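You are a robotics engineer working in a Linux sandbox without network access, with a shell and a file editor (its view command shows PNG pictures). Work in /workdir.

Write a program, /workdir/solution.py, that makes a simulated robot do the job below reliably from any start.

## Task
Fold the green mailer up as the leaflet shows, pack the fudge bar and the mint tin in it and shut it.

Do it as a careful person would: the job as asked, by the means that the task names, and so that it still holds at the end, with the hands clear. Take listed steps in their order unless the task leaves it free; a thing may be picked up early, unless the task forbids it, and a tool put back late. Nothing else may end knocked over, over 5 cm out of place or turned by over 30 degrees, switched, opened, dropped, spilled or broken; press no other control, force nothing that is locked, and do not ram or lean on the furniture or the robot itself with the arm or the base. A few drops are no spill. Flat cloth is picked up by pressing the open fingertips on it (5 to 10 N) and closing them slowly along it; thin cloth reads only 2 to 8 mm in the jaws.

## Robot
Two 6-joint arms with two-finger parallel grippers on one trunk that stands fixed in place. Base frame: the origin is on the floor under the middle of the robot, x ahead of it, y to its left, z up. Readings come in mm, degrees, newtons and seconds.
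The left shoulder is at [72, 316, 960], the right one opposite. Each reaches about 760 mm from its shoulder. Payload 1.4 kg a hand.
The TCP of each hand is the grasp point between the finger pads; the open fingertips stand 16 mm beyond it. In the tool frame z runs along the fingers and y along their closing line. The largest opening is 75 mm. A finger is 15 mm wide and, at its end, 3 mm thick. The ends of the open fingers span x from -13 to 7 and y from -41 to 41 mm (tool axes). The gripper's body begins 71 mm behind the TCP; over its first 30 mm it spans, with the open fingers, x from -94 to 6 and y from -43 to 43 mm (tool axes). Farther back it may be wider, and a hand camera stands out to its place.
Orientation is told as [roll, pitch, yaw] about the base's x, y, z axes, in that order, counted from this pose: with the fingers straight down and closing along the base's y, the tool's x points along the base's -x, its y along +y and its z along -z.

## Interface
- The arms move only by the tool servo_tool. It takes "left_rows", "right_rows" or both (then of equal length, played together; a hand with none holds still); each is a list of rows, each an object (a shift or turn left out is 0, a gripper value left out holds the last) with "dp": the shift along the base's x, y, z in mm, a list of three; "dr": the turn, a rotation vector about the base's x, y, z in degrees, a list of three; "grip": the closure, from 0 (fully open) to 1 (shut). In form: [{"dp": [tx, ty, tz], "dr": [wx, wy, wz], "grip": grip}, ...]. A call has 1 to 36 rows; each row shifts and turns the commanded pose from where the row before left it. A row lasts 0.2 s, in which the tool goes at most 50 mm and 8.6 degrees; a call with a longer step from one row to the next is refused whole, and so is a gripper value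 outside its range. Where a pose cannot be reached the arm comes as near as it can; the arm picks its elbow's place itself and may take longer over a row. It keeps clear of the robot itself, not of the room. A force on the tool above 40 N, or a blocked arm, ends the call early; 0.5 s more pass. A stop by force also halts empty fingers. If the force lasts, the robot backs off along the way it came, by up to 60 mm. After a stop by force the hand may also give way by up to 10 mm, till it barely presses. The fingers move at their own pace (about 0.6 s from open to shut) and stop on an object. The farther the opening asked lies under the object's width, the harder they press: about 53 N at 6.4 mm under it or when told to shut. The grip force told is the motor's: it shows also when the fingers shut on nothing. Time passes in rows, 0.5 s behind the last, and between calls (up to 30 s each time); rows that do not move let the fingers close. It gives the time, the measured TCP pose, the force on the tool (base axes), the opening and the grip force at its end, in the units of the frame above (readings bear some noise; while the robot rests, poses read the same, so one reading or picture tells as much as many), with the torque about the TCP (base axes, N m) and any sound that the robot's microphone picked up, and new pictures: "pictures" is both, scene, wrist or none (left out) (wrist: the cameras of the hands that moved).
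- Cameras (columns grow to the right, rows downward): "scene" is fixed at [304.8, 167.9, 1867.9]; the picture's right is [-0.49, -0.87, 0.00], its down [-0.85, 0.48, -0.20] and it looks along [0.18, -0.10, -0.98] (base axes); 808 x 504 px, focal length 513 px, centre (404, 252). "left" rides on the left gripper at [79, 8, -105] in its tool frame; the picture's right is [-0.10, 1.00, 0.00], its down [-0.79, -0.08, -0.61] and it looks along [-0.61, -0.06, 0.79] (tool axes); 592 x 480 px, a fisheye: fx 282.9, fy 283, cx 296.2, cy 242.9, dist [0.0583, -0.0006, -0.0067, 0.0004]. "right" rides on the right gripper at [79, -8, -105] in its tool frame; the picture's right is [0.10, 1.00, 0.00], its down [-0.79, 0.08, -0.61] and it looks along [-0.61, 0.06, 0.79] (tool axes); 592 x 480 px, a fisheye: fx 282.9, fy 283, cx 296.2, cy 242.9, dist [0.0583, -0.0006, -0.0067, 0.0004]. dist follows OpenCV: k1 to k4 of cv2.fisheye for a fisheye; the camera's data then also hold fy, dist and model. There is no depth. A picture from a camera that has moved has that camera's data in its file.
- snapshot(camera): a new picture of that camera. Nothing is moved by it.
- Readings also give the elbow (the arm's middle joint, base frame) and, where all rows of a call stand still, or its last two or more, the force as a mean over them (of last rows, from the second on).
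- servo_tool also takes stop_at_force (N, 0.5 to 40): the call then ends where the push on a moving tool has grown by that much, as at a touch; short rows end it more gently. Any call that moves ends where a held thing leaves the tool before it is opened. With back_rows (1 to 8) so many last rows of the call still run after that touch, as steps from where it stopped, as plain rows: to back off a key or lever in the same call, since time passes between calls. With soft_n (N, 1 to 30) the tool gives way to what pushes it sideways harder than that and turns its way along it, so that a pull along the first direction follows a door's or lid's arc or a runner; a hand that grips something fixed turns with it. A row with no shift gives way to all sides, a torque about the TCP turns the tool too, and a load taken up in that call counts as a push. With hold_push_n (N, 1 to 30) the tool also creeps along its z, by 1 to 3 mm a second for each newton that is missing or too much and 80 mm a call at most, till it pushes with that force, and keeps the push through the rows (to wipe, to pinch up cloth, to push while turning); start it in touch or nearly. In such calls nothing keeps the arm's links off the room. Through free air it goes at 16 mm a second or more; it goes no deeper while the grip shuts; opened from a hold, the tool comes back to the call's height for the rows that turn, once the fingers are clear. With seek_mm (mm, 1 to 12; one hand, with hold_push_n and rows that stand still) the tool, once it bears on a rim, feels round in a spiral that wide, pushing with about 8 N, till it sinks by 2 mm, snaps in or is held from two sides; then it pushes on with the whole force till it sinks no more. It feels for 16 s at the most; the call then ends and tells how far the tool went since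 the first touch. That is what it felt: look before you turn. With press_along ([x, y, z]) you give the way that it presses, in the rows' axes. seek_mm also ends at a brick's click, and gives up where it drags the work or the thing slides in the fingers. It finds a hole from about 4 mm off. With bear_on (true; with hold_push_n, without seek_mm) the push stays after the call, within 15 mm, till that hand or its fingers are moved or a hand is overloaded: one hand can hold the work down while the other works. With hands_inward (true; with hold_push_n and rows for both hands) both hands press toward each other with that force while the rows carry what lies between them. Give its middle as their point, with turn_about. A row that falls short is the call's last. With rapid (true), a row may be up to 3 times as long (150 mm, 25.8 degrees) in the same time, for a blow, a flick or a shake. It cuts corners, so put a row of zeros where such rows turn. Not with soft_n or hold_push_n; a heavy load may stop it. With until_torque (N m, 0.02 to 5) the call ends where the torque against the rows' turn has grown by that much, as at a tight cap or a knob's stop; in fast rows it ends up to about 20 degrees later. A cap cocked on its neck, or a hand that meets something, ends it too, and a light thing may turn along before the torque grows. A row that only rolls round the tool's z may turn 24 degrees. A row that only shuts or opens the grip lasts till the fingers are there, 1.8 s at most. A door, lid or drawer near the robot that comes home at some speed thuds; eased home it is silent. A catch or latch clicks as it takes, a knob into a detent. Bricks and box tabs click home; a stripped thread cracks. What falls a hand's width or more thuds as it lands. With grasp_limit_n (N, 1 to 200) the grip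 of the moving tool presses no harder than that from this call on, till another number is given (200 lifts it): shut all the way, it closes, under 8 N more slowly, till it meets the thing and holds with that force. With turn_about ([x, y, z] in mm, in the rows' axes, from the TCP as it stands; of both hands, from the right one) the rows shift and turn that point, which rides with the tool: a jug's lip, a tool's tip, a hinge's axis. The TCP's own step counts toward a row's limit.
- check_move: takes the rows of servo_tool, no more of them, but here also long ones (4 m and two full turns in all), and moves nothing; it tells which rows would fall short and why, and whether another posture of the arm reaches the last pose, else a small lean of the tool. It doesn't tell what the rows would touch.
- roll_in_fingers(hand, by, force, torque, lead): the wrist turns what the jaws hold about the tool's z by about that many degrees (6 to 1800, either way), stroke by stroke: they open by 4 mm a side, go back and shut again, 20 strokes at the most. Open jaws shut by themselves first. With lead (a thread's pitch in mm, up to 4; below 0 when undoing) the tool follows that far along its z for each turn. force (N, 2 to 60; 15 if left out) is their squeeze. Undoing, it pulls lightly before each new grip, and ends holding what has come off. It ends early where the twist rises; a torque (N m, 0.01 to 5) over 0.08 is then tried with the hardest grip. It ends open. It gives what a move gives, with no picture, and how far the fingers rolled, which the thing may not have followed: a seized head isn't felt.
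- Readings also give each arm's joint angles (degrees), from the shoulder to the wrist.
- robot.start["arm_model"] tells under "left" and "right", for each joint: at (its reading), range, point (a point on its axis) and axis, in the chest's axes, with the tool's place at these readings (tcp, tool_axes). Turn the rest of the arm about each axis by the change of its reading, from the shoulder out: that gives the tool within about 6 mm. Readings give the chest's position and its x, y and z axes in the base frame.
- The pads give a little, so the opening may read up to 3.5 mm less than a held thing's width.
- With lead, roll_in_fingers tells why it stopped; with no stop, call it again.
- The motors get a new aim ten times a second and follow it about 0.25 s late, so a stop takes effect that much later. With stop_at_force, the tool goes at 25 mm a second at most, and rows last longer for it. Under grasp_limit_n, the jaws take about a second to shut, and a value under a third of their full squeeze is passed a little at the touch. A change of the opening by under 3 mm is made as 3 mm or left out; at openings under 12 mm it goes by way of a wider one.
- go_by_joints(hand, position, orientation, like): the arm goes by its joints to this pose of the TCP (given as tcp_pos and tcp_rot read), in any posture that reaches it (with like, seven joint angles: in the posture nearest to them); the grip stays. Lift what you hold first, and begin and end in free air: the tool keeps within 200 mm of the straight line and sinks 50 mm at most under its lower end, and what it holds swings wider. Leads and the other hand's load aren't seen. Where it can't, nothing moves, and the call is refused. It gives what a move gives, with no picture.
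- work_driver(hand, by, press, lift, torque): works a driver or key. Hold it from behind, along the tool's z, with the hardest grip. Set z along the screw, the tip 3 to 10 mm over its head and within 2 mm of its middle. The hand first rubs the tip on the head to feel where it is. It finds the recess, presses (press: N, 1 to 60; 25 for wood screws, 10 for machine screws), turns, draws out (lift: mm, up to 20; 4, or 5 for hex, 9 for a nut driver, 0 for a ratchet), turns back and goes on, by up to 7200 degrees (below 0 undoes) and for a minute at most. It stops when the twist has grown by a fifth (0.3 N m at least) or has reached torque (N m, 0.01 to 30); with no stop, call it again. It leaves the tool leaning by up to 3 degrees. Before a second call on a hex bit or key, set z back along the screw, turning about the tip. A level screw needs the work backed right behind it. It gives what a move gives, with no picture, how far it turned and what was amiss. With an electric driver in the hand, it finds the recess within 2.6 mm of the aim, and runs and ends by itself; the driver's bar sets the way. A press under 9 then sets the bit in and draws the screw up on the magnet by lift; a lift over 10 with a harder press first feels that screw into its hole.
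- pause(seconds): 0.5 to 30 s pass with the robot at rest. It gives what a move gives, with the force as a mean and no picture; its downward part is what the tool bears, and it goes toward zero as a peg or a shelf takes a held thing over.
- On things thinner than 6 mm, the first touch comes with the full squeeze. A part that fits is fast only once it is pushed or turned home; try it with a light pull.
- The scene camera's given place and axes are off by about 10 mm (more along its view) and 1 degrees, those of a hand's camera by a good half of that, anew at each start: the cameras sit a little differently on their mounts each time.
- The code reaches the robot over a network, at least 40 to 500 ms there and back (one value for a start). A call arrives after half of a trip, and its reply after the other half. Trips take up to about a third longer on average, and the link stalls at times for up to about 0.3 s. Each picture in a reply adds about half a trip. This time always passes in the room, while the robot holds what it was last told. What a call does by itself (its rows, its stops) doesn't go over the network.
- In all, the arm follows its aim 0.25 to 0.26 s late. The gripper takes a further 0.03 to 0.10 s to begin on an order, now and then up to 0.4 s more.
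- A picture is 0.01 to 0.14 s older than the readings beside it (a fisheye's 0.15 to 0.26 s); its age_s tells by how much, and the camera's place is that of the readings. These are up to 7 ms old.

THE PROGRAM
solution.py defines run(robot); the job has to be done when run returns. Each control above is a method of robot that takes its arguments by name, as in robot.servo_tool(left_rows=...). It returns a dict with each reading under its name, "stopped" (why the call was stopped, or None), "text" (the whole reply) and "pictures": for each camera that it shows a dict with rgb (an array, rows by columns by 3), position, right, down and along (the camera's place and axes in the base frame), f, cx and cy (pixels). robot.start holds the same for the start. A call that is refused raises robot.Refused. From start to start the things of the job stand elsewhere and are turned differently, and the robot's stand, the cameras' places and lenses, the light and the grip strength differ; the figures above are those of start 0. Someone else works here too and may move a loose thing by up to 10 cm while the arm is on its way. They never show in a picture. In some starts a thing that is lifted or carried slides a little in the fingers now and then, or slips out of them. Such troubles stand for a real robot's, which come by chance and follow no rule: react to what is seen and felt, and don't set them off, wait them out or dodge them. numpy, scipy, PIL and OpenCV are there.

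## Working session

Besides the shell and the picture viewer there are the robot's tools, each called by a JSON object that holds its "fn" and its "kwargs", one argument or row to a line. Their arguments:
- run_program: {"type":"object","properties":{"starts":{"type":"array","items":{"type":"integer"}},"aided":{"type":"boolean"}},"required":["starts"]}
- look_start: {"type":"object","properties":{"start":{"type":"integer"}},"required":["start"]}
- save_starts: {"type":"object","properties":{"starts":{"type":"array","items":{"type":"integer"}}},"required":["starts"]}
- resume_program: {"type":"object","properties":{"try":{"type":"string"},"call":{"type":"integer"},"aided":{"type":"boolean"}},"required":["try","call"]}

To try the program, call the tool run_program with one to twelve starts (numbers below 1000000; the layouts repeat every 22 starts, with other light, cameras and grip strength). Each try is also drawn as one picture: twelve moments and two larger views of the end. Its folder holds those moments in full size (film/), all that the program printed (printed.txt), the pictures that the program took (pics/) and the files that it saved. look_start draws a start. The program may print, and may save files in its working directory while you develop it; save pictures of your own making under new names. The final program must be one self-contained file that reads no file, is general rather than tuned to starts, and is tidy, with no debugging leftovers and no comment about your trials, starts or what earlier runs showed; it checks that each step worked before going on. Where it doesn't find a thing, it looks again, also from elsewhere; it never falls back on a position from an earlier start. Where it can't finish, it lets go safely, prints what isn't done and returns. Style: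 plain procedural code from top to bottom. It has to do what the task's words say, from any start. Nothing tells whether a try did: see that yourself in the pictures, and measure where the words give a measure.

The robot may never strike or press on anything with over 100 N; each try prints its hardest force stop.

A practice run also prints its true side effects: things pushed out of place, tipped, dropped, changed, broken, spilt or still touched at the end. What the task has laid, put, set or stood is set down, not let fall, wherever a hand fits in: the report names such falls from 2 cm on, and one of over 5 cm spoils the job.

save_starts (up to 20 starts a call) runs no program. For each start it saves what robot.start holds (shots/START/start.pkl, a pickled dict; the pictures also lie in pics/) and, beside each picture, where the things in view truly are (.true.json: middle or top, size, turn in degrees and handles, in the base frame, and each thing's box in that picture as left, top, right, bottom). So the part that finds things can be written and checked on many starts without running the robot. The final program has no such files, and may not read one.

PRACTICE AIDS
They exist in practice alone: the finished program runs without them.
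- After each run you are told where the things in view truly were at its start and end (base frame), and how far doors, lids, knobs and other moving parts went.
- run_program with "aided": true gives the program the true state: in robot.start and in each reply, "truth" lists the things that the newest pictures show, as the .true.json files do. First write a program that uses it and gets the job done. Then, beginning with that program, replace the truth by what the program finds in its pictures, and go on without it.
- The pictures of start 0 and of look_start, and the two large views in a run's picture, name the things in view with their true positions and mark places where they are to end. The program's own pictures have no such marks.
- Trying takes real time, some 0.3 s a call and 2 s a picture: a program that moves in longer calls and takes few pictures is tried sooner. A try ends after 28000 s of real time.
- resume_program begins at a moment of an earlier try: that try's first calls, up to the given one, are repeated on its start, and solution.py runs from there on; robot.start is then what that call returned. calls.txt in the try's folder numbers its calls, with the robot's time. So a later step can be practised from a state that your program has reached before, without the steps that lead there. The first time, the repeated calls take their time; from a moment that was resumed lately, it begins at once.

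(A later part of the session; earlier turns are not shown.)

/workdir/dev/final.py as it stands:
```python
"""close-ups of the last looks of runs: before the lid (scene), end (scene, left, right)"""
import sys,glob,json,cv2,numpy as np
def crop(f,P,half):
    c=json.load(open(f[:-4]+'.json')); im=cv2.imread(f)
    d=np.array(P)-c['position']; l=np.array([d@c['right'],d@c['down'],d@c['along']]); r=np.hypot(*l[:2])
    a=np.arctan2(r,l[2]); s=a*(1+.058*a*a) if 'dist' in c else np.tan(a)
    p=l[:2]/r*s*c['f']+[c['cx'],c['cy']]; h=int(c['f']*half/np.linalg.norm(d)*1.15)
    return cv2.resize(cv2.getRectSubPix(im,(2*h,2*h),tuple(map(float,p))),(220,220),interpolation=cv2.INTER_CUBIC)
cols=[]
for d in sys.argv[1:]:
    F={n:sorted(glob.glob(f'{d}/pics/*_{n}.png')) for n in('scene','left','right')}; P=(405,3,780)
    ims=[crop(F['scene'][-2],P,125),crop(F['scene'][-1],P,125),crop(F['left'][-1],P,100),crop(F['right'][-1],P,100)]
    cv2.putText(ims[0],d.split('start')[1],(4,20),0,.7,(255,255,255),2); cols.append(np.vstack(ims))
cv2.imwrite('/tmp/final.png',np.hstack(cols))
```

{"fn": "run_program", "kwargs": {
  "starts": [90,91,92,93,94,95]
}}

```text
start 90: the program ran to its end; ended at 867 s after 451 calls; force stops 0; side effects: none; picture: runs/092_start90/film.png
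truly, at the start (base frame, mm): green mailer middle [416.0, 110.0, 741.0], turned -80.0 degrees; fudge bar middle [475.0, 385.0, 749.0], turned 67.0 degrees; green mailer inside top [420.0, 111.0, 743.0], turned -80.0 degrees; mint tin middle [527.0, -181.0, 749.0], turned 31.0 degrees; chocolate mousse middle [350.0, -600.0, 769.0], turned -90.0 degrees; pistachio mousse middle [350.0, -675.0, 769.0], turned -90.0 degrees; green mailer left inner wall middle [381.0, 301.0, 741.0], turned to 0.0 degrees (shut 90.0, open 0.0); green mailer left wall top middle [387.0, 267.0, 741.0], turned to 0.0 degrees (shut 90.0, open 0.0); green mailer left front ear middle [310.0, 208.0, 741.0], turned to -0.0 degrees (shut 90.0, open 0.0); green mailer left outer wall middle [394.0, 233.0, 741.0], turned to -0.0 degrees (shut 90.0, open 0.0); raspberry mousse middle [350.0, -750.0, 769.0], turned -90.0 degrees; green mailer left back ear middle [481.0, 239.0, 741.0], turned to 0.0 degrees (shut 90.0, open 0.0); green mailer right inner wall middle [451.0, -81.0, 741.0], turned to 0.0 degrees (shut 90.0, open 0.0); red napkin middle [541.0, -700.0, 762.0], its own corners [[464.0, -722.0, 745.0], [533.0, -794.0, 741.0], [616.0, -786.0, 772.0], [459.0, -586.0, 744.0]], 18% lying open; green mailer right wall top middle [445.0, -47.0, 741.0], turned to 0.0 degrees (shut 90.0, open 0.0); green mailer right front ear middle [351.0, -19.0, 741.0], turned to -0.0 degrees (shut 90.0, open 0.0)
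truly, at the end (base frame, mm): green mailer left wall top middle [402.0, 94.0, 804.0], turned to 90.5 degrees (shut 90.0, open 0.0); green mailer right wall top middle [404.0, -86.0, 805.0], turned to 87.9 degrees (shut 90.0, open 0.0); green mailer left outer wall middle [402.0, 98.0, 773.0], turned to 89.6 degrees (shut 90.0, open 0.0); green mailer right outer wall middle [404.0, -89.0, 773.0], turned to 89.6 degrees (shut 90.0, open 0.0); green mailer left inner wall middle [403.0, 91.0, 773.0], turned to 88.9 degrees (shut 90.0, open 0.0); green mailer left lid wing middle [403.0, 83.0, 779.0], turned to 98.1 degrees (shut 90.0, open 0.0); green mailer right inner wall middle [404.0, -82.0, 774.0], turned to 91.4 degrees (shut 90.0, open 0.0); green mailer right lid wing middle [405.0, -74.0, 779.0], turned to 98.3 degrees (shut 90.0, open 0.0); chocolate mousse middle [350.0, -600.0, 769.0], turned -90.0 degrees; green mailer lid middle [404.0, 4.0, 802.0], turned to 91.2 degrees (shut 90.0, open 0.0); green mailer front wall middle [346.0, 4.0, 773.0], turned to 89.2 degrees (shut 90.0, open 0.0); green mailer tuck flap middle [349.0, 4.0, 772.0], turned to 88.4 degrees (shut 90.0, open 0.0); pistachio mousse middle [350.0, -675.0, 769.0], turned -90.0 degrees; green mailer back wall middle [459.0, 5.0, 773.0], turned to 91.2 degrees (shut 90.0, open 0.0)
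truly, parts that move: green mailer left inner wall turns from 90 (shut) to 0 (open) degrees: 0 at the start, -0.1 to 106.1 on the way, 88.9 at the end; green mailer left wall top turns from 90 (shut) to 0 (open) degrees: 0 at the start, -0.1 to 95.9 on the way, 90.5 at the end; green mailer left front ear turns from 90 (shut) to 0 (open) degrees: -0 at the start, -7 to 164.4 on the way, 89.5 at the end; green mailer left outer wall turns from 90 (shut) to 0 (open) degrees: -0 at the start, -0.1 to 90.4 on the way, 89.6 at the end; green mailer left back ear turns from 90 (shut) to 0 (open) degrees: 0 at the start, -27.8 to 157.4 on the way, 89.5 at the end; green mailer right inner wall turns from 90 (shut) to 0 (open) degrees: 0 at the start, -0.1 to 111 on the way, 91.4 at the end; green mailer right wall top turns from 90 (shut) to 0 (open) degrees: 0 at the start, -0.1 to 88.9 on the way, 87.9 at the end; green mailer right front ear turns from 90 (shut) to 0 (open) degrees: -0 at the start, -7 to 159.8 on the way, 89.5 at the end
The mailer is folded, packed and shut.

start 91: the program ran to its end; ended at 866 s after 445 calls; force stops 0; side effects: none; picture: runs/092_start91/film.png
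truly, at the start (base frame, mm): green mailer middle [312.0, 99.0, 741.0], turned -96.0 degrees; fudge bar middle [442.0, 396.0, 749.0], turned -150.0 degrees; green mailer inside top [316.0, 98.0, 743.0], turned -96.0 degrees; mint tin middle [320.0, -225.0, 749.0], turned -97.0 degrees; green mailer right wall top middle [294.0, -60.0, 741.0], turned to 0.0 degrees (shut 90.0, open 0.0); green mailer right outer wall middle [298.0, -26.0, 741.0], turned to -0.0 degrees (shut 90.0, open 0.0); green mailer right inner wall middle [290.0, -94.0, 741.0], turned to 0.0 degrees (shut 90.0, open 0.0); green mailer right front ear middle [213.0, -6.0, 741.0], turned to -0.0 degrees (shut 90.0, open 0.0); green mailer right back ear middle [385.0, -25.0, 741.0], turned to 0.0 degrees (shut 90.0, open 0.0); green mailer front wall middle [225.0, 108.0, 741.0], turned to 0.0 degrees (shut 90.0, open 0.0); green mailer back wall middle [400.0, 89.0, 741.0], turned to -0.0 degrees (shut 90.0, open 0.0); green mailer right lid wing middle [474.0, -25.0, 741.0], turned to 0.0 degrees (shut 90.0, open 0.0); green mailer lid middle [485.0, 79.0, 741.0], turned to -0.0 degrees (shut 90.0, open 0.0); green mailer left front ear middle [239.0, 222.0, 741.0], turned to -0.0 degrees (shut 90.0, open 0.0); green mailer left outer wall middle [326.0, 223.0, 741.0], turned to -0.0 degrees (shut 90.0, open 0.0); green mailer left back ear middle [411.0, 203.0, 741.0], turned to 0.0 degrees (shut 90.0, open 0.0)
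truly, at the end (base frame, mm): chocolate mousse middle [250.0, -550.0, 769.0], turned -90.0 degrees; green mailer left wall top middle [402.0, 99.0, 805.0], turned to 89.3 degrees (shut 90.0, open 0.0); green mailer right wall top middle [397.0, -82.0, 805.0], turned to 89.3 degrees (shut 90.0, open 0.0); green mailer left outer wall middle [402.0, 102.0, 773.0], turned to 89.6 degrees (shut 90.0, open 0.0); green mailer left inner wall middle [402.0, 95.0, 774.0], turned to 90.0 degrees (shut 90.0, open 0.0); green mailer right outer wall middle [397.0, -85.0, 773.0], turned to 89.6 degrees (shut 90.0, open 0.0); green mailer left lid wing middle [402.0, 87.0, 779.0], turned to 98.0 degrees (shut 90.0, open 0.0); green mailer right inner wall middle [397.0, -78.0, 774.0], turned to 90.0 degrees (shut 90.0, open 0.0); green mailer right lid wing middle [398.0, -70.0, 779.0], turned to 99.0 degrees (shut 90.0, open 0.0); pistachio mousse middle [250.0, -625.0, 769.0], turned -90.0 degrees; green mailer front wall middle [342.0, 10.0, 773.0], turned to 89.2 degrees (shut 90.0, open 0.0); green mailer tuck flap middle [345.0, 10.0, 772.0], turned to 88.4 degrees (shut 90.0, open 0.0); green mailer lid middle [400.0, 9.0, 802.0], turned to 91.2 degrees (shut 90.0, open 0.0); red napkin middle [441.0, -650.0, 762.0], its own corners [[364.0, -672.0, 745.0], [434.0, -744.0, 741.0], [516.0, -736.0, 772.0], [359.0, -535.0, 744.0]], 18% lying open; green mailer back wall middle [455.0, 7.0, 773.0], turned to 91.2 degrees (shut 90.0, open 0.0); raspberry mousse middle [250.0, -700.0, 769.0], turned -90.0 degrees
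truly, parts that move: green mailer right wall top turns from 90 (shut) to 0 (open) degrees: 0 at the start, 0 to 90.3 on the way, 89.3 at the end; green mailer right outer wall turns from 90 (shut) to 0 (open) degrees: -0 at the start, -0 to 90.4 on the way, 89.6 at the end; green mailer right inner wall turns from 90 (shut) to 0 (open) degrees: 0 at the start, 0 to 110.7 on the way, 90 at the end; green mailer right front ear turns from 90 (shut) to 0 (open) degrees: -0 at the start, -8.8 to 162.1 on the way, 89.5 at the end; green mailer right back ear turns from 90 (shut) to 0 (open) degrees: 0 at the start, -35.8 to 160.7 on the way, 89.5 at the end; green mailer front wall turns from 90 (shut) to 0 (open) degrees: 0 at the start, 0 to 139.2 on the way, 89.2 at the end; green mailer back wall turns from 90 (shut) to 0 (open) degrees: -0 at the start, -0 to 150.3 on the way, 91.2 at the end; green mailer right lid wing turns from 90 (shut) to 0 (open) degrees: 0 at the start, 0 to 172 on the way, 99 at the end
While packing the fudge bar: a move was cut short: stopped in row 6 (left hand): the held thing left the tool; the commanded pose is now the measured one.
The mailer is folded, packed and shut.

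start 92: the program ran to its end; ended at 994 s after 469 calls; force stops 0; side effects: none; picture: runs/092_start92/film.png
truly, at the start (base frame, mm): green mailer middle [424.0, 114.0, 741.0], turned 94.0 degrees; fudge bar middle [496.0, 361.0, 749.0], turned 72.0 degrees; green mailer inside top [420.0, 114.0, 743.0], turned 94.0 degrees; mint tin middle [425.0, -365.0, 749.0], turned 31.0 degrees; chocolate mousse middle [300.0, -650.0, 769.0], turned -90.0 degrees; green mailer right inner wall middle [409.0, 308.0, 741.0], turned to 0.0 degrees (shut 90.0, open 0.0); green mailer right wall top middle [412.0, 274.0, 741.0], turned to 0.0 degrees (shut 90.0, open 0.0); green mailer right back ear middle [329.0, 223.0, 741.0], turned to 0.0 degrees (shut 90.0, open 0.0); green mailer right lid wing middle [241.0, 207.0, 741.0], turned to 0.0 degrees (shut 90.0, open 0.0); pistachio mousse middle [300.0, -725.0, 769.0], turned -90.0 degrees; green mailer right outer wall middle [414.0, 239.0, 741.0], turned to 0.0 degrees (shut 90.0, open 0.0); raspberry mousse middle [300.0, -800.0, 769.0], turned -90.0 degrees; green mailer right front ear middle [502.0, 235.0, 741.0], turned to -0.0 degrees (shut 90.0, open 0.0); red napkin middle [491.0, -750.0, 762.0], its own corners [[414.0, -772.0, 745.0], [484.0, -844.0, 741.0], [566.0, -836.0, 772.0], [409.0, -635.0, 744.0]], 18% lying open; green mailer lid middle [250.0, 102.0, 741.0], turned to -0.0 degrees (shut 90.0, open 0.0)
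truly, at the end (base frame, mm): green mailer middle [399.0, -4.0, 741.0], turned -89.0 degrees; green mailer left wall top middle [397.0, 87.0, 805.0], turned to 88.8 degrees (shut 90.0, open 0.0); green mailer right wall top middle [400.0, -94.0, 805.0], turned to 87.2 degrees (shut 90.0, open 0.0); green mailer left outer wall middle [397.0, 90.0, 773.0], turned to 89.6 degrees (shut 90.0, open 0.0); green mailer left inner wall middle [397.0, 83.0, 774.0], turned to 90.5 degrees (shut 90.0, open 0.0); green mailer left lid wing middle [398.0, 75.0, 779.0], turned to 98.5 degrees (shut 90.0, open 0.0); green mailer right outer wall middle [400.0, -97.0, 773.0], turned to 89.6 degrees (shut 90.0, open 0.0); green mailer right inner wall middle [400.0, -90.0, 774.0], turned to 92.1 degrees (shut 90.0, open 0.0); green mailer right lid wing middle [401.0, -82.0, 779.0], turned to 99.4 degrees (shut 90.0, open 0.0); chocolate mousse middle [300.0, -650.0, 769.0], turned -90.0 degrees; green mailer lid middle [399.0, -4.0, 802.0], turned to 91.2 degrees (shut 90.0, open 0.0); green mailer front wall middle [342.0, -4.0, 773.0], turned to 89.2 degrees (shut 90.0, open 0.0); green mailer tuck flap middle [345.0, -4.0, 772.0], turned to 88.4 degrees (shut 90.0, open 0.0); green mailer back wall middle [454.0, -3.0, 773.0], turned to 91.2 degrees (shut 90.0, open 0.0); pistachio mousse middle [300.0, -725.0, 769.0], turned -90.0 degrees
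truly, parts that move: green mailer right inner wall turns from 90 (shut) to 0 (open) degrees: 0 at the start, 0 to 111.2 on the way, 92.1 at the end; green mailer right wall top turns from 90 (shut) to 0 (open) degrees: 0 at the start, 0 to 88.4 on the way, 87.2 at the end; green mailer right back ear turns from 90 (shut) to 0 (open) degrees: 0 at the start, -37 to 154.3 on the way, 89.5 at the end; green mailer right lid wing turns from 90 (shut) to 0 (open) degrees: 0 at the start, 0 to 172 on the way, 99.4 at the end; green mailer right outer wall turns from 90 (shut) to 0 (open) degrees: 0 at the start, 0 to 90.4 on the way, 89.6 at the end; green mailer right front ear turns from 90 (shut) to 0 (open) degrees: -0 at the start, -8.7 to 159.1 on the way, 89.5 at the end; green mailer lid turns from 90 (shut) to 0 (open) degrees: -0 at the start, -30.2 to 91.2 on the way, 91.2 at the end; green mailer back wall turns from 90 (shut) to 0 (open) degrees: -0 at the start, -0 to 150.6 on the way, 91.2 at the end
The mailer is folded, packed and shut.

start 93: the program ran to its end; ended at 909 s after 459 calls; force stops 0; side effects: none; picture: runs/092_start93/film.png
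truly, at the start (base frame, mm): green mailer middle [343.0, -16.0, 741.0], turned -84.0 degrees; fudge bar middle [443.0, 392.0, 749.0], turned 143.0 degrees; green mailer inside top [347.0, -16.0, 743.0], turned -84.0 degrees; mint tin middle [378.0, -335.0, 749.0], turned -107.0 degrees; green mailer left wall top middle [327.0, 143.0, 741.0], turned to 0.0 degrees (shut 90.0, open 0.0); green mailer left outer wall middle [330.0, 108.0, 741.0], turned to -0.0 degrees (shut 90.0, open 0.0); green mailer left inner wall middle [323.0, 177.0, 741.0], turned to 0.0 degrees (shut 90.0, open 0.0); green mailer left front ear middle [245.0, 90.0, 741.0], turned to -0.0 degrees (shut 90.0, open 0.0); green mailer right outer wall middle [355.0, -140.0, 741.0], turned to -0.0 degrees (shut 90.0, open 0.0); green mailer right front ear middle [268.0, -139.0, 741.0], turned to -0.0 degrees (shut 90.0, open 0.0); green mailer right wall top middle [359.0, -175.0, 741.0], turned to 0.0 degrees (shut 90.0, open 0.0); green mailer left back ear middle [417.0, 107.0, 741.0], turned to 0.0 degrees (shut 90.0, open 0.0); green mailer right inner wall middle [362.0, -209.0, 741.0], turned to 0.0 degrees (shut 90.0, open 0.0); green mailer front wall middle [256.0, -25.0, 741.0], turned to 0.0 degrees (shut 90.0, open 0.0); green mailer right back ear middle [441.0, -122.0, 741.0], turned to 0.0 degrees (shut 90.0, open 0.0); green mailer back wall middle [431.0, -7.0, 741.0], turned to -0.0 degrees (shut 90.0, open 0.0)
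truly, at the end (base frame, mm): green mailer middle [412.0, 6.0, 741.0], turned -92.0 degrees; green mailer left wall top middle [415.0, 96.0, 805.0], turned to 88.5 degrees (shut 90.0, open 0.0); green mailer right wall top middle [409.0, -84.0, 805.0], turned to 88.6 degrees (shut 90.0, open 0.0); green mailer left outer wall middle [415.0, 99.0, 773.0], turned to 89.6 degrees (shut 90.0, open 0.0); green mailer left inner wall middle [415.0, 92.0, 774.0], turned to 90.8 degrees (shut 90.0, open 0.0); green mailer left lid wing middle [416.0, 84.0, 779.0], turned to 98.5 degrees (shut 90.0, open 0.0); green mailer right outer wall middle [408.0, -88.0, 773.0], turned to 89.6 degrees (shut 90.0, open 0.0); green mailer right inner wall middle [409.0, -80.0, 774.0], turned to 90.8 degrees (shut 90.0, open 0.0); green mailer right lid wing middle [410.0, -73.0, 779.0], turned to 98.6 degrees (shut 90.0, open 0.0); green mailer front wall middle [355.0, 8.0, 773.0], turned to 89.2 degrees (shut 90.0, open 0.0); green mailer tuck flap middle [358.0, 8.0, 772.0], turned to 88.4 degrees (shut 90.0, open 0.0); green mailer lid middle [412.0, 6.0, 802.0], turned to 91.2 degrees (shut 90.0, open 0.0); chocolate mousse middle [250.0, -650.0, 769.0], turned -90.0 degrees; green mailer back wall middle [468.0, 4.0, 773.0], turned to 91.2 degrees (shut 90.0, open 0.0); pistachio mousse middle [250.0, -725.0, 769.0], turned -90.0 degrees
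truly, parts that move: green mailer left wall top turns from 90 (shut) to 0 (open) degrees: 0 at the start, 0 to 88.6 on the way, 88.5 at the end; green mailer left outer wall turns from 90 (shut) to 0 (open) degrees: -0 at the start, -0 to 90.4 on the way, 89.6 at the end; green mailer left inner wall turns from 90 (shut) to 0 (open) degrees: 0 at the start, 0 to 106.9 on the way, 90.8 at the end; green mailer left front ear turns from 90 (shut) to 0 (open) degrees: -0 at the start, -7.9 to 156.8 on the way, 89.5 at the end; green mailer right outer wall turns from 90 (shut) to 0 (open) degrees: -0 at the start, -0 to 90.4 on the way, 89.6 at the end; green mailer right front ear turns from 90 (shut) to 0 (open) degrees: -0 at the start, -7.9 to 164.2 on the way, 89.5 at the end; green mailer right wall top turns from 90 (shut) to 0 (open) degrees: 0 at the start, 0 to 89.2 on the way, 88.6 at the end; green mailer left back ear turns from 90 (shut) to 0 (open) degrees: 0 at the start, -27.9 to 143.6 on the way, 89.5 at the end
The mailer is folded, packed and shut.

start 94: the program ran to its end; ended at 809 s after 424 calls; force stops 0; side effects: none; picture: runs/092_start94/film.png
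truly, at the start (base frame, mm): green mailer middle [447.0, 123.0, 741.0], turned -145.0 degrees; fudge bar middle [330.0, 312.0, 749.0], turned -75.0 degrees; green mailer inside top [450.0, 120.0, 743.0], turned -145.0 degrees; mint tin middle [332.0, -123.0, 749.0], turned 11.0 degrees; green mailer right inner wall middle [289.0, 10.0, 741.0], turned to 0.0 degrees (shut 90.0, open 0.0); green mailer right wall top middle [317.0, 30.0, 741.0], turned to 0.0 degrees (shut 90.0, open 0.0); green mailer right outer wall middle [345.0, 51.0, 741.0], turned to -0.0 degrees (shut 90.0, open 0.0); green mailer right back ear middle [404.0, -14.0, 741.0], turned to 0.0 degrees (shut 90.0, open 0.0); green mailer right front ear middle [303.0, 127.0, 741.0], turned to -0.0 degrees (shut 90.0, open 0.0); green mailer front wall middle [396.0, 194.0, 741.0], turned to 0.0 degrees (shut 90.0, open 0.0); green mailer right lid wing middle [463.0, -80.0, 741.0], turned to 0.0 degrees (shut 90.0, open 0.0); green mailer left front ear middle [491.0, 260.0, 741.0], turned to -0.0 degrees (shut 90.0, open 0.0); green mailer back wall middle [498.0, 51.0, 741.0], turned to -0.0 degrees (shut 90.0, open 0.0); green mailer lid middle [548.0, -19.0, 741.0], turned to -0.0 degrees (shut 90.0, open 0.0); green mailer left outer wall middle [549.0, 195.0, 741.0], turned to -0.0 degrees (shut 90.0, open 0.0); green mailer left wall top middle [577.0, 216.0, 741.0], turned to 0.0 degrees (shut 90.0, open 0.0)
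truly, at the end (base frame, mm): green mailer middle [401.0, -2.0, 741.0], turned -90.0 degrees; green mailer left wall top middle [402.0, 88.0, 805.0], turned to 88.5 degrees (shut 90.0, open 0.0); green mailer right wall top middle [401.0, -92.0, 805.0], turned to 88.0 degrees (shut 90.0, open 0.0); green mailer left outer wall middle [402.0, 92.0, 773.0], turned to 89.6 degrees (shut 90.0, open 0.0); green mailer left inner wall middle [402.0, 85.0, 774.0], turned to 90.8 degrees (shut 90.0, open 0.0); green mailer right outer wall middle [401.0, -95.0, 773.0], turned to 89.6 degrees (shut 90.0, open 0.0); green mailer left lid wing middle [403.0, 77.0, 779.0], turned to 97.9 degrees (shut 90.0, open 0.0); green mailer right inner wall middle [401.0, -88.0, 774.0], turned to 91.4 degrees (shut 90.0, open 0.0); green mailer right lid wing middle [402.0, -80.0, 779.0], turned to 98.8 degrees (shut 90.0, open 0.0); chocolate mousse middle [300.0, -650.0, 769.0], turned -90.0 degrees; green mailer lid middle [402.0, -2.0, 802.0], turned to 91.2 degrees (shut 90.0, open 0.0); green mailer front wall middle [344.0, -2.0, 773.0], turned to 89.2 degrees (shut 90.0, open 0.0); green mailer tuck flap middle [347.0, -2.0, 772.0], turned to 88.4 degrees (shut 90.0, open 0.0); green mailer back wall middle [457.0, -2.0, 773.0], turned to 91.2 degrees (shut 90.0, open 0.0); pistachio mousse middle [300.0, -725.0, 769.0], turned -90.0 degrees
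truly, parts that move: green mailer right inner wall turns from 90 (shut) to 0 (open) degrees: 0 at the start, 0 to 109.7 on the way, 91.4 at the end; green mailer right wall top turns from 90 (shut) to 0 (open) degrees: 0 at the start, -0.1 to 95.4 on the way, 88 at the end; green mailer right outer wall turns from 90 (shut) to 0 (open) degrees: -0 at the start, -0 to 90.4 on the way, 89.6 at the end; green mailer right back ear turns from 90 (shut) to 0 (open) degrees: 0 at the start, -29 to 149.5 on the way, 89.5 at the end; green mailer right front ear turns from 90 (shut) to 0 (open) degrees: -0 at the start, -8.2 to 152.3 on the way, 89.5 at the end; green mailer front wall turns from 90 (shut) to 0 (open) degrees: 0 at the start, 0 to 138.9 on the way, 89.2 at the end; green mailer right lid wing turns from 90 (shut) to 0 (open) degrees: 0 at the start, 0 to 172 on the way, 98.8 at the end; green mailer left front ear turns from 90 (shut) to 0 (open) degrees: -0 at the start, -8.2 to 165.9 on the way, 89.5 at the end
The mailer is folded, packed and shut.

start 95: the program ran to its end; ended at 846 s after 446 calls; force stops 0; side effects: none; picture: runs/092_start95/film.png
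truly, at the start (base frame, mm): green mailer middle [488.0, -33.0, 741.0], turned -56.0 degrees; fudge bar middle [431.0, 330.0, 749.0], turned -3.0 degrees; green mailer inside top [491.0, -31.0, 743.0], turned -56.0 degrees; mint tin middle [452.0, -339.0, 749.0], turned 124.0 degrees; green mailer left front ear middle [352.0, 15.0, 741.0], turned to -0.0 degrees (shut 90.0, open 0.0); green mailer left inner wall middle [380.0, 129.0, 741.0], turned to 0.0 degrees (shut 90.0, open 0.0); green mailer left wall top middle [399.0, 100.0, 741.0], turned to 0.0 degrees (shut 90.0, open 0.0); green mailer left outer wall middle [418.0, 71.0, 741.0], turned to -0.0 degrees (shut 90.0, open 0.0); green mailer front wall middle [415.0, -81.0, 741.0], turned to 0.0 degrees (shut 90.0, open 0.0); green mailer left back ear middle [496.0, 111.0, 741.0], turned to 0.0 degrees (shut 90.0, open 0.0); green mailer right front ear middle [479.0, -177.0, 741.0], turned to -0.0 degrees (shut 90.0, open 0.0); green mailer back wall middle [561.0, 16.0, 741.0], turned to -0.0 degrees (shut 90.0, open 0.0); green mailer left lid wing middle [575.0, 152.0, 741.0], turned to 0.0 degrees (shut 90.0, open 0.0); green mailer right outer wall middle [557.0, -137.0, 741.0], turned to -0.0 degrees (shut 90.0, open 0.0); green mailer right wall top middle [576.0, -166.0, 741.0], turned to 0.0 degrees (shut 90.0, open 0.0); green mailer lid middle [633.0, 64.0, 741.0], turned to -0.0 degrees (shut 90.0, open 0.0)
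truly, at the end (base frame, mm): green mailer left wall top middle [413.0, 93.0, 805.0], turned to 89.1 degrees (shut 90.0, open 0.0); green mailer left outer wall middle [413.0, 96.0, 773.0], turned to 89.6 degrees (shut 90.0, open 0.0); green mailer right wall top middle [408.0, -87.0, 805.0], turned to 87.8 degrees (shut 90.0, open 0.0); green mailer left inner wall middle [413.0, 89.0, 774.0], turned to 90.3 degrees (shut 90.0, open 0.0); green mailer left lid wing middle [413.0, 81.0, 779.0], turned to 98.4 degrees (shut 90.0, open 0.0); green mailer right outer wall middle [407.0, -91.0, 773.0], turned to 89.6 degrees (shut 90.0, open 0.0); green mailer right inner wall middle [408.0, -84.0, 774.0], turned to 91.6 degrees (shut 90.0, open 0.0); green mailer right lid wing middle [409.0, -76.0, 779.0], turned to 98.6 degrees (shut 90.0, open 0.0); green mailer front wall middle [353.0, 4.0, 773.0], turned to 89.3 degrees (shut 90.0, open 0.0); green mailer tuck flap middle [356.0, 4.0, 772.0], turned to 88.3 degrees (shut 90.0, open 0.0); green mailer lid middle [411.0, 3.0, 802.0], turned to 91.3 degrees (shut 90.0, open 0.0); green mailer back wall middle [466.0, 1.0, 773.0], turned to 91.1 degrees (shut 90.0, open 0.0); chocolate mousse middle [400.0, -700.0, 769.0], turned -90.0 degrees
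truly, parts that move: green mailer left front ear turns from 90 (shut) to 0 (open) degrees: -0 at the start, -8.7 to 156.6 on the way, 89.5 at the end; green mailer left inner wall turns from 90 (shut) to 0 (open) degrees: 0 at the start, 0 to 106.9 on the way, 90.3 at the end; green mailer left wall top turns from 90 (shut) to 0 (open) degrees: 0 at the start, 0 to 89.2 on the way, 89.1 at the end; green mailer left outer wall turns from 90 (shut) to 0 (open) degrees: -0 at the start, -0.5 to 90.4 on the way, 89.6 at the end; green mailer front wall turns from 90 (shut) to 0 (open) degrees: 0 at the start, 0 to 139.1 on the way, 89.3 at the end; green mailer left back ear turns from 90 (shut) to 0 (open) degrees: 0 at the start, -28.6 to 159 on the way, 89.5 at the end; green mailer right front ear turns from 90 (shut) to 0 (open) degrees: -0 at the start, -8.7 to 161.2 on the way, 89.5 at the end; green mailer back wall turns from 90 (shut) to 0 (open) degrees: -0 at the start, -0 to 148.4 on the way, 91.1 at the end
The mailer is folded, packed and shut.
```

```bash
cd /workdir; python3 dev/final.py runs/092_start*; ls runs/092_start91/pics | grep png | tail -28 | tr '\n' ' '
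```

```text
319_right.png 355_scene.png 356_left.png 357_right.png 359_left.png 369_scene.png 370_left.png 371_right.png 373_left.png 382_scene.png 383_left.png 384_right.png 386_right.png 395_scene.png 396_left.png 397_right.png 421_scene.png 422_left.png 423_right.png 447_scene.png 448_left.png 449_right.png 465_scene.png 466_left.png 467_right.png 488_scene.png 489_left.png 490_right.png 
```

View /tmp/final.png

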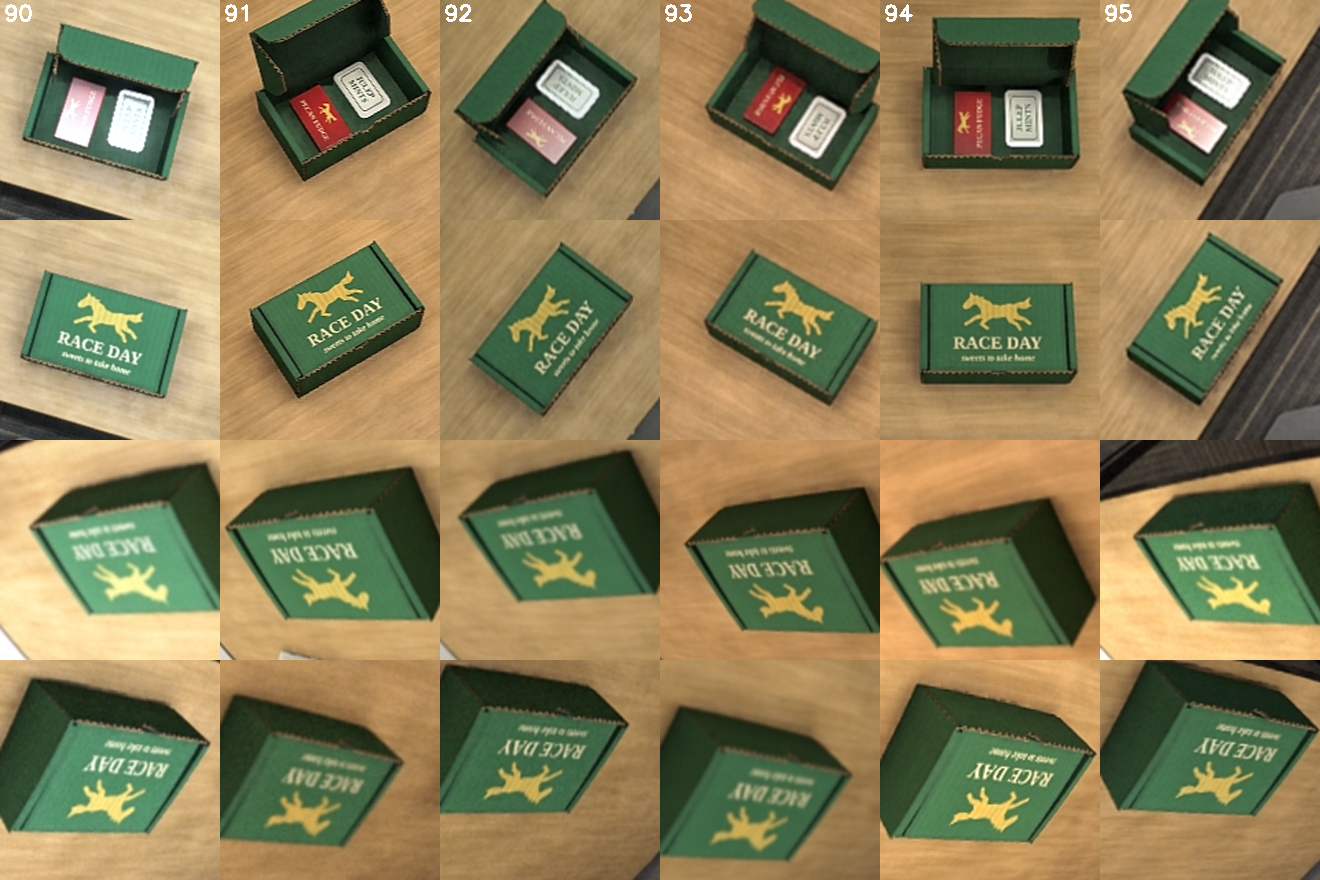

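```bash
cd /workdir && cmp solution.py /tmp/solution_092.py && cmp solution.py runs/092_start90/solution.py && echo same; ls runs | tail -8; cd runs/092_start91/pics && python3 - <<'E'
import cv2,numpy as np
I=[]
for n in['356_left','370_left','383_left']:
    im=cv2.resize(cv2.imread(n+'.png'),(444,360),interpolation=cv2.INTER_AREA); cv2.putText(im,n,(4,20),0,.7,(0,255,255),2); I.append(im)
cv2.imwrite('/tmp/m.png',np.hstack(I))
E
```

```text
same
090_start89
091_start105
092_start90
092_start91
092_start92
092_start93
092_start94
092_start95
```

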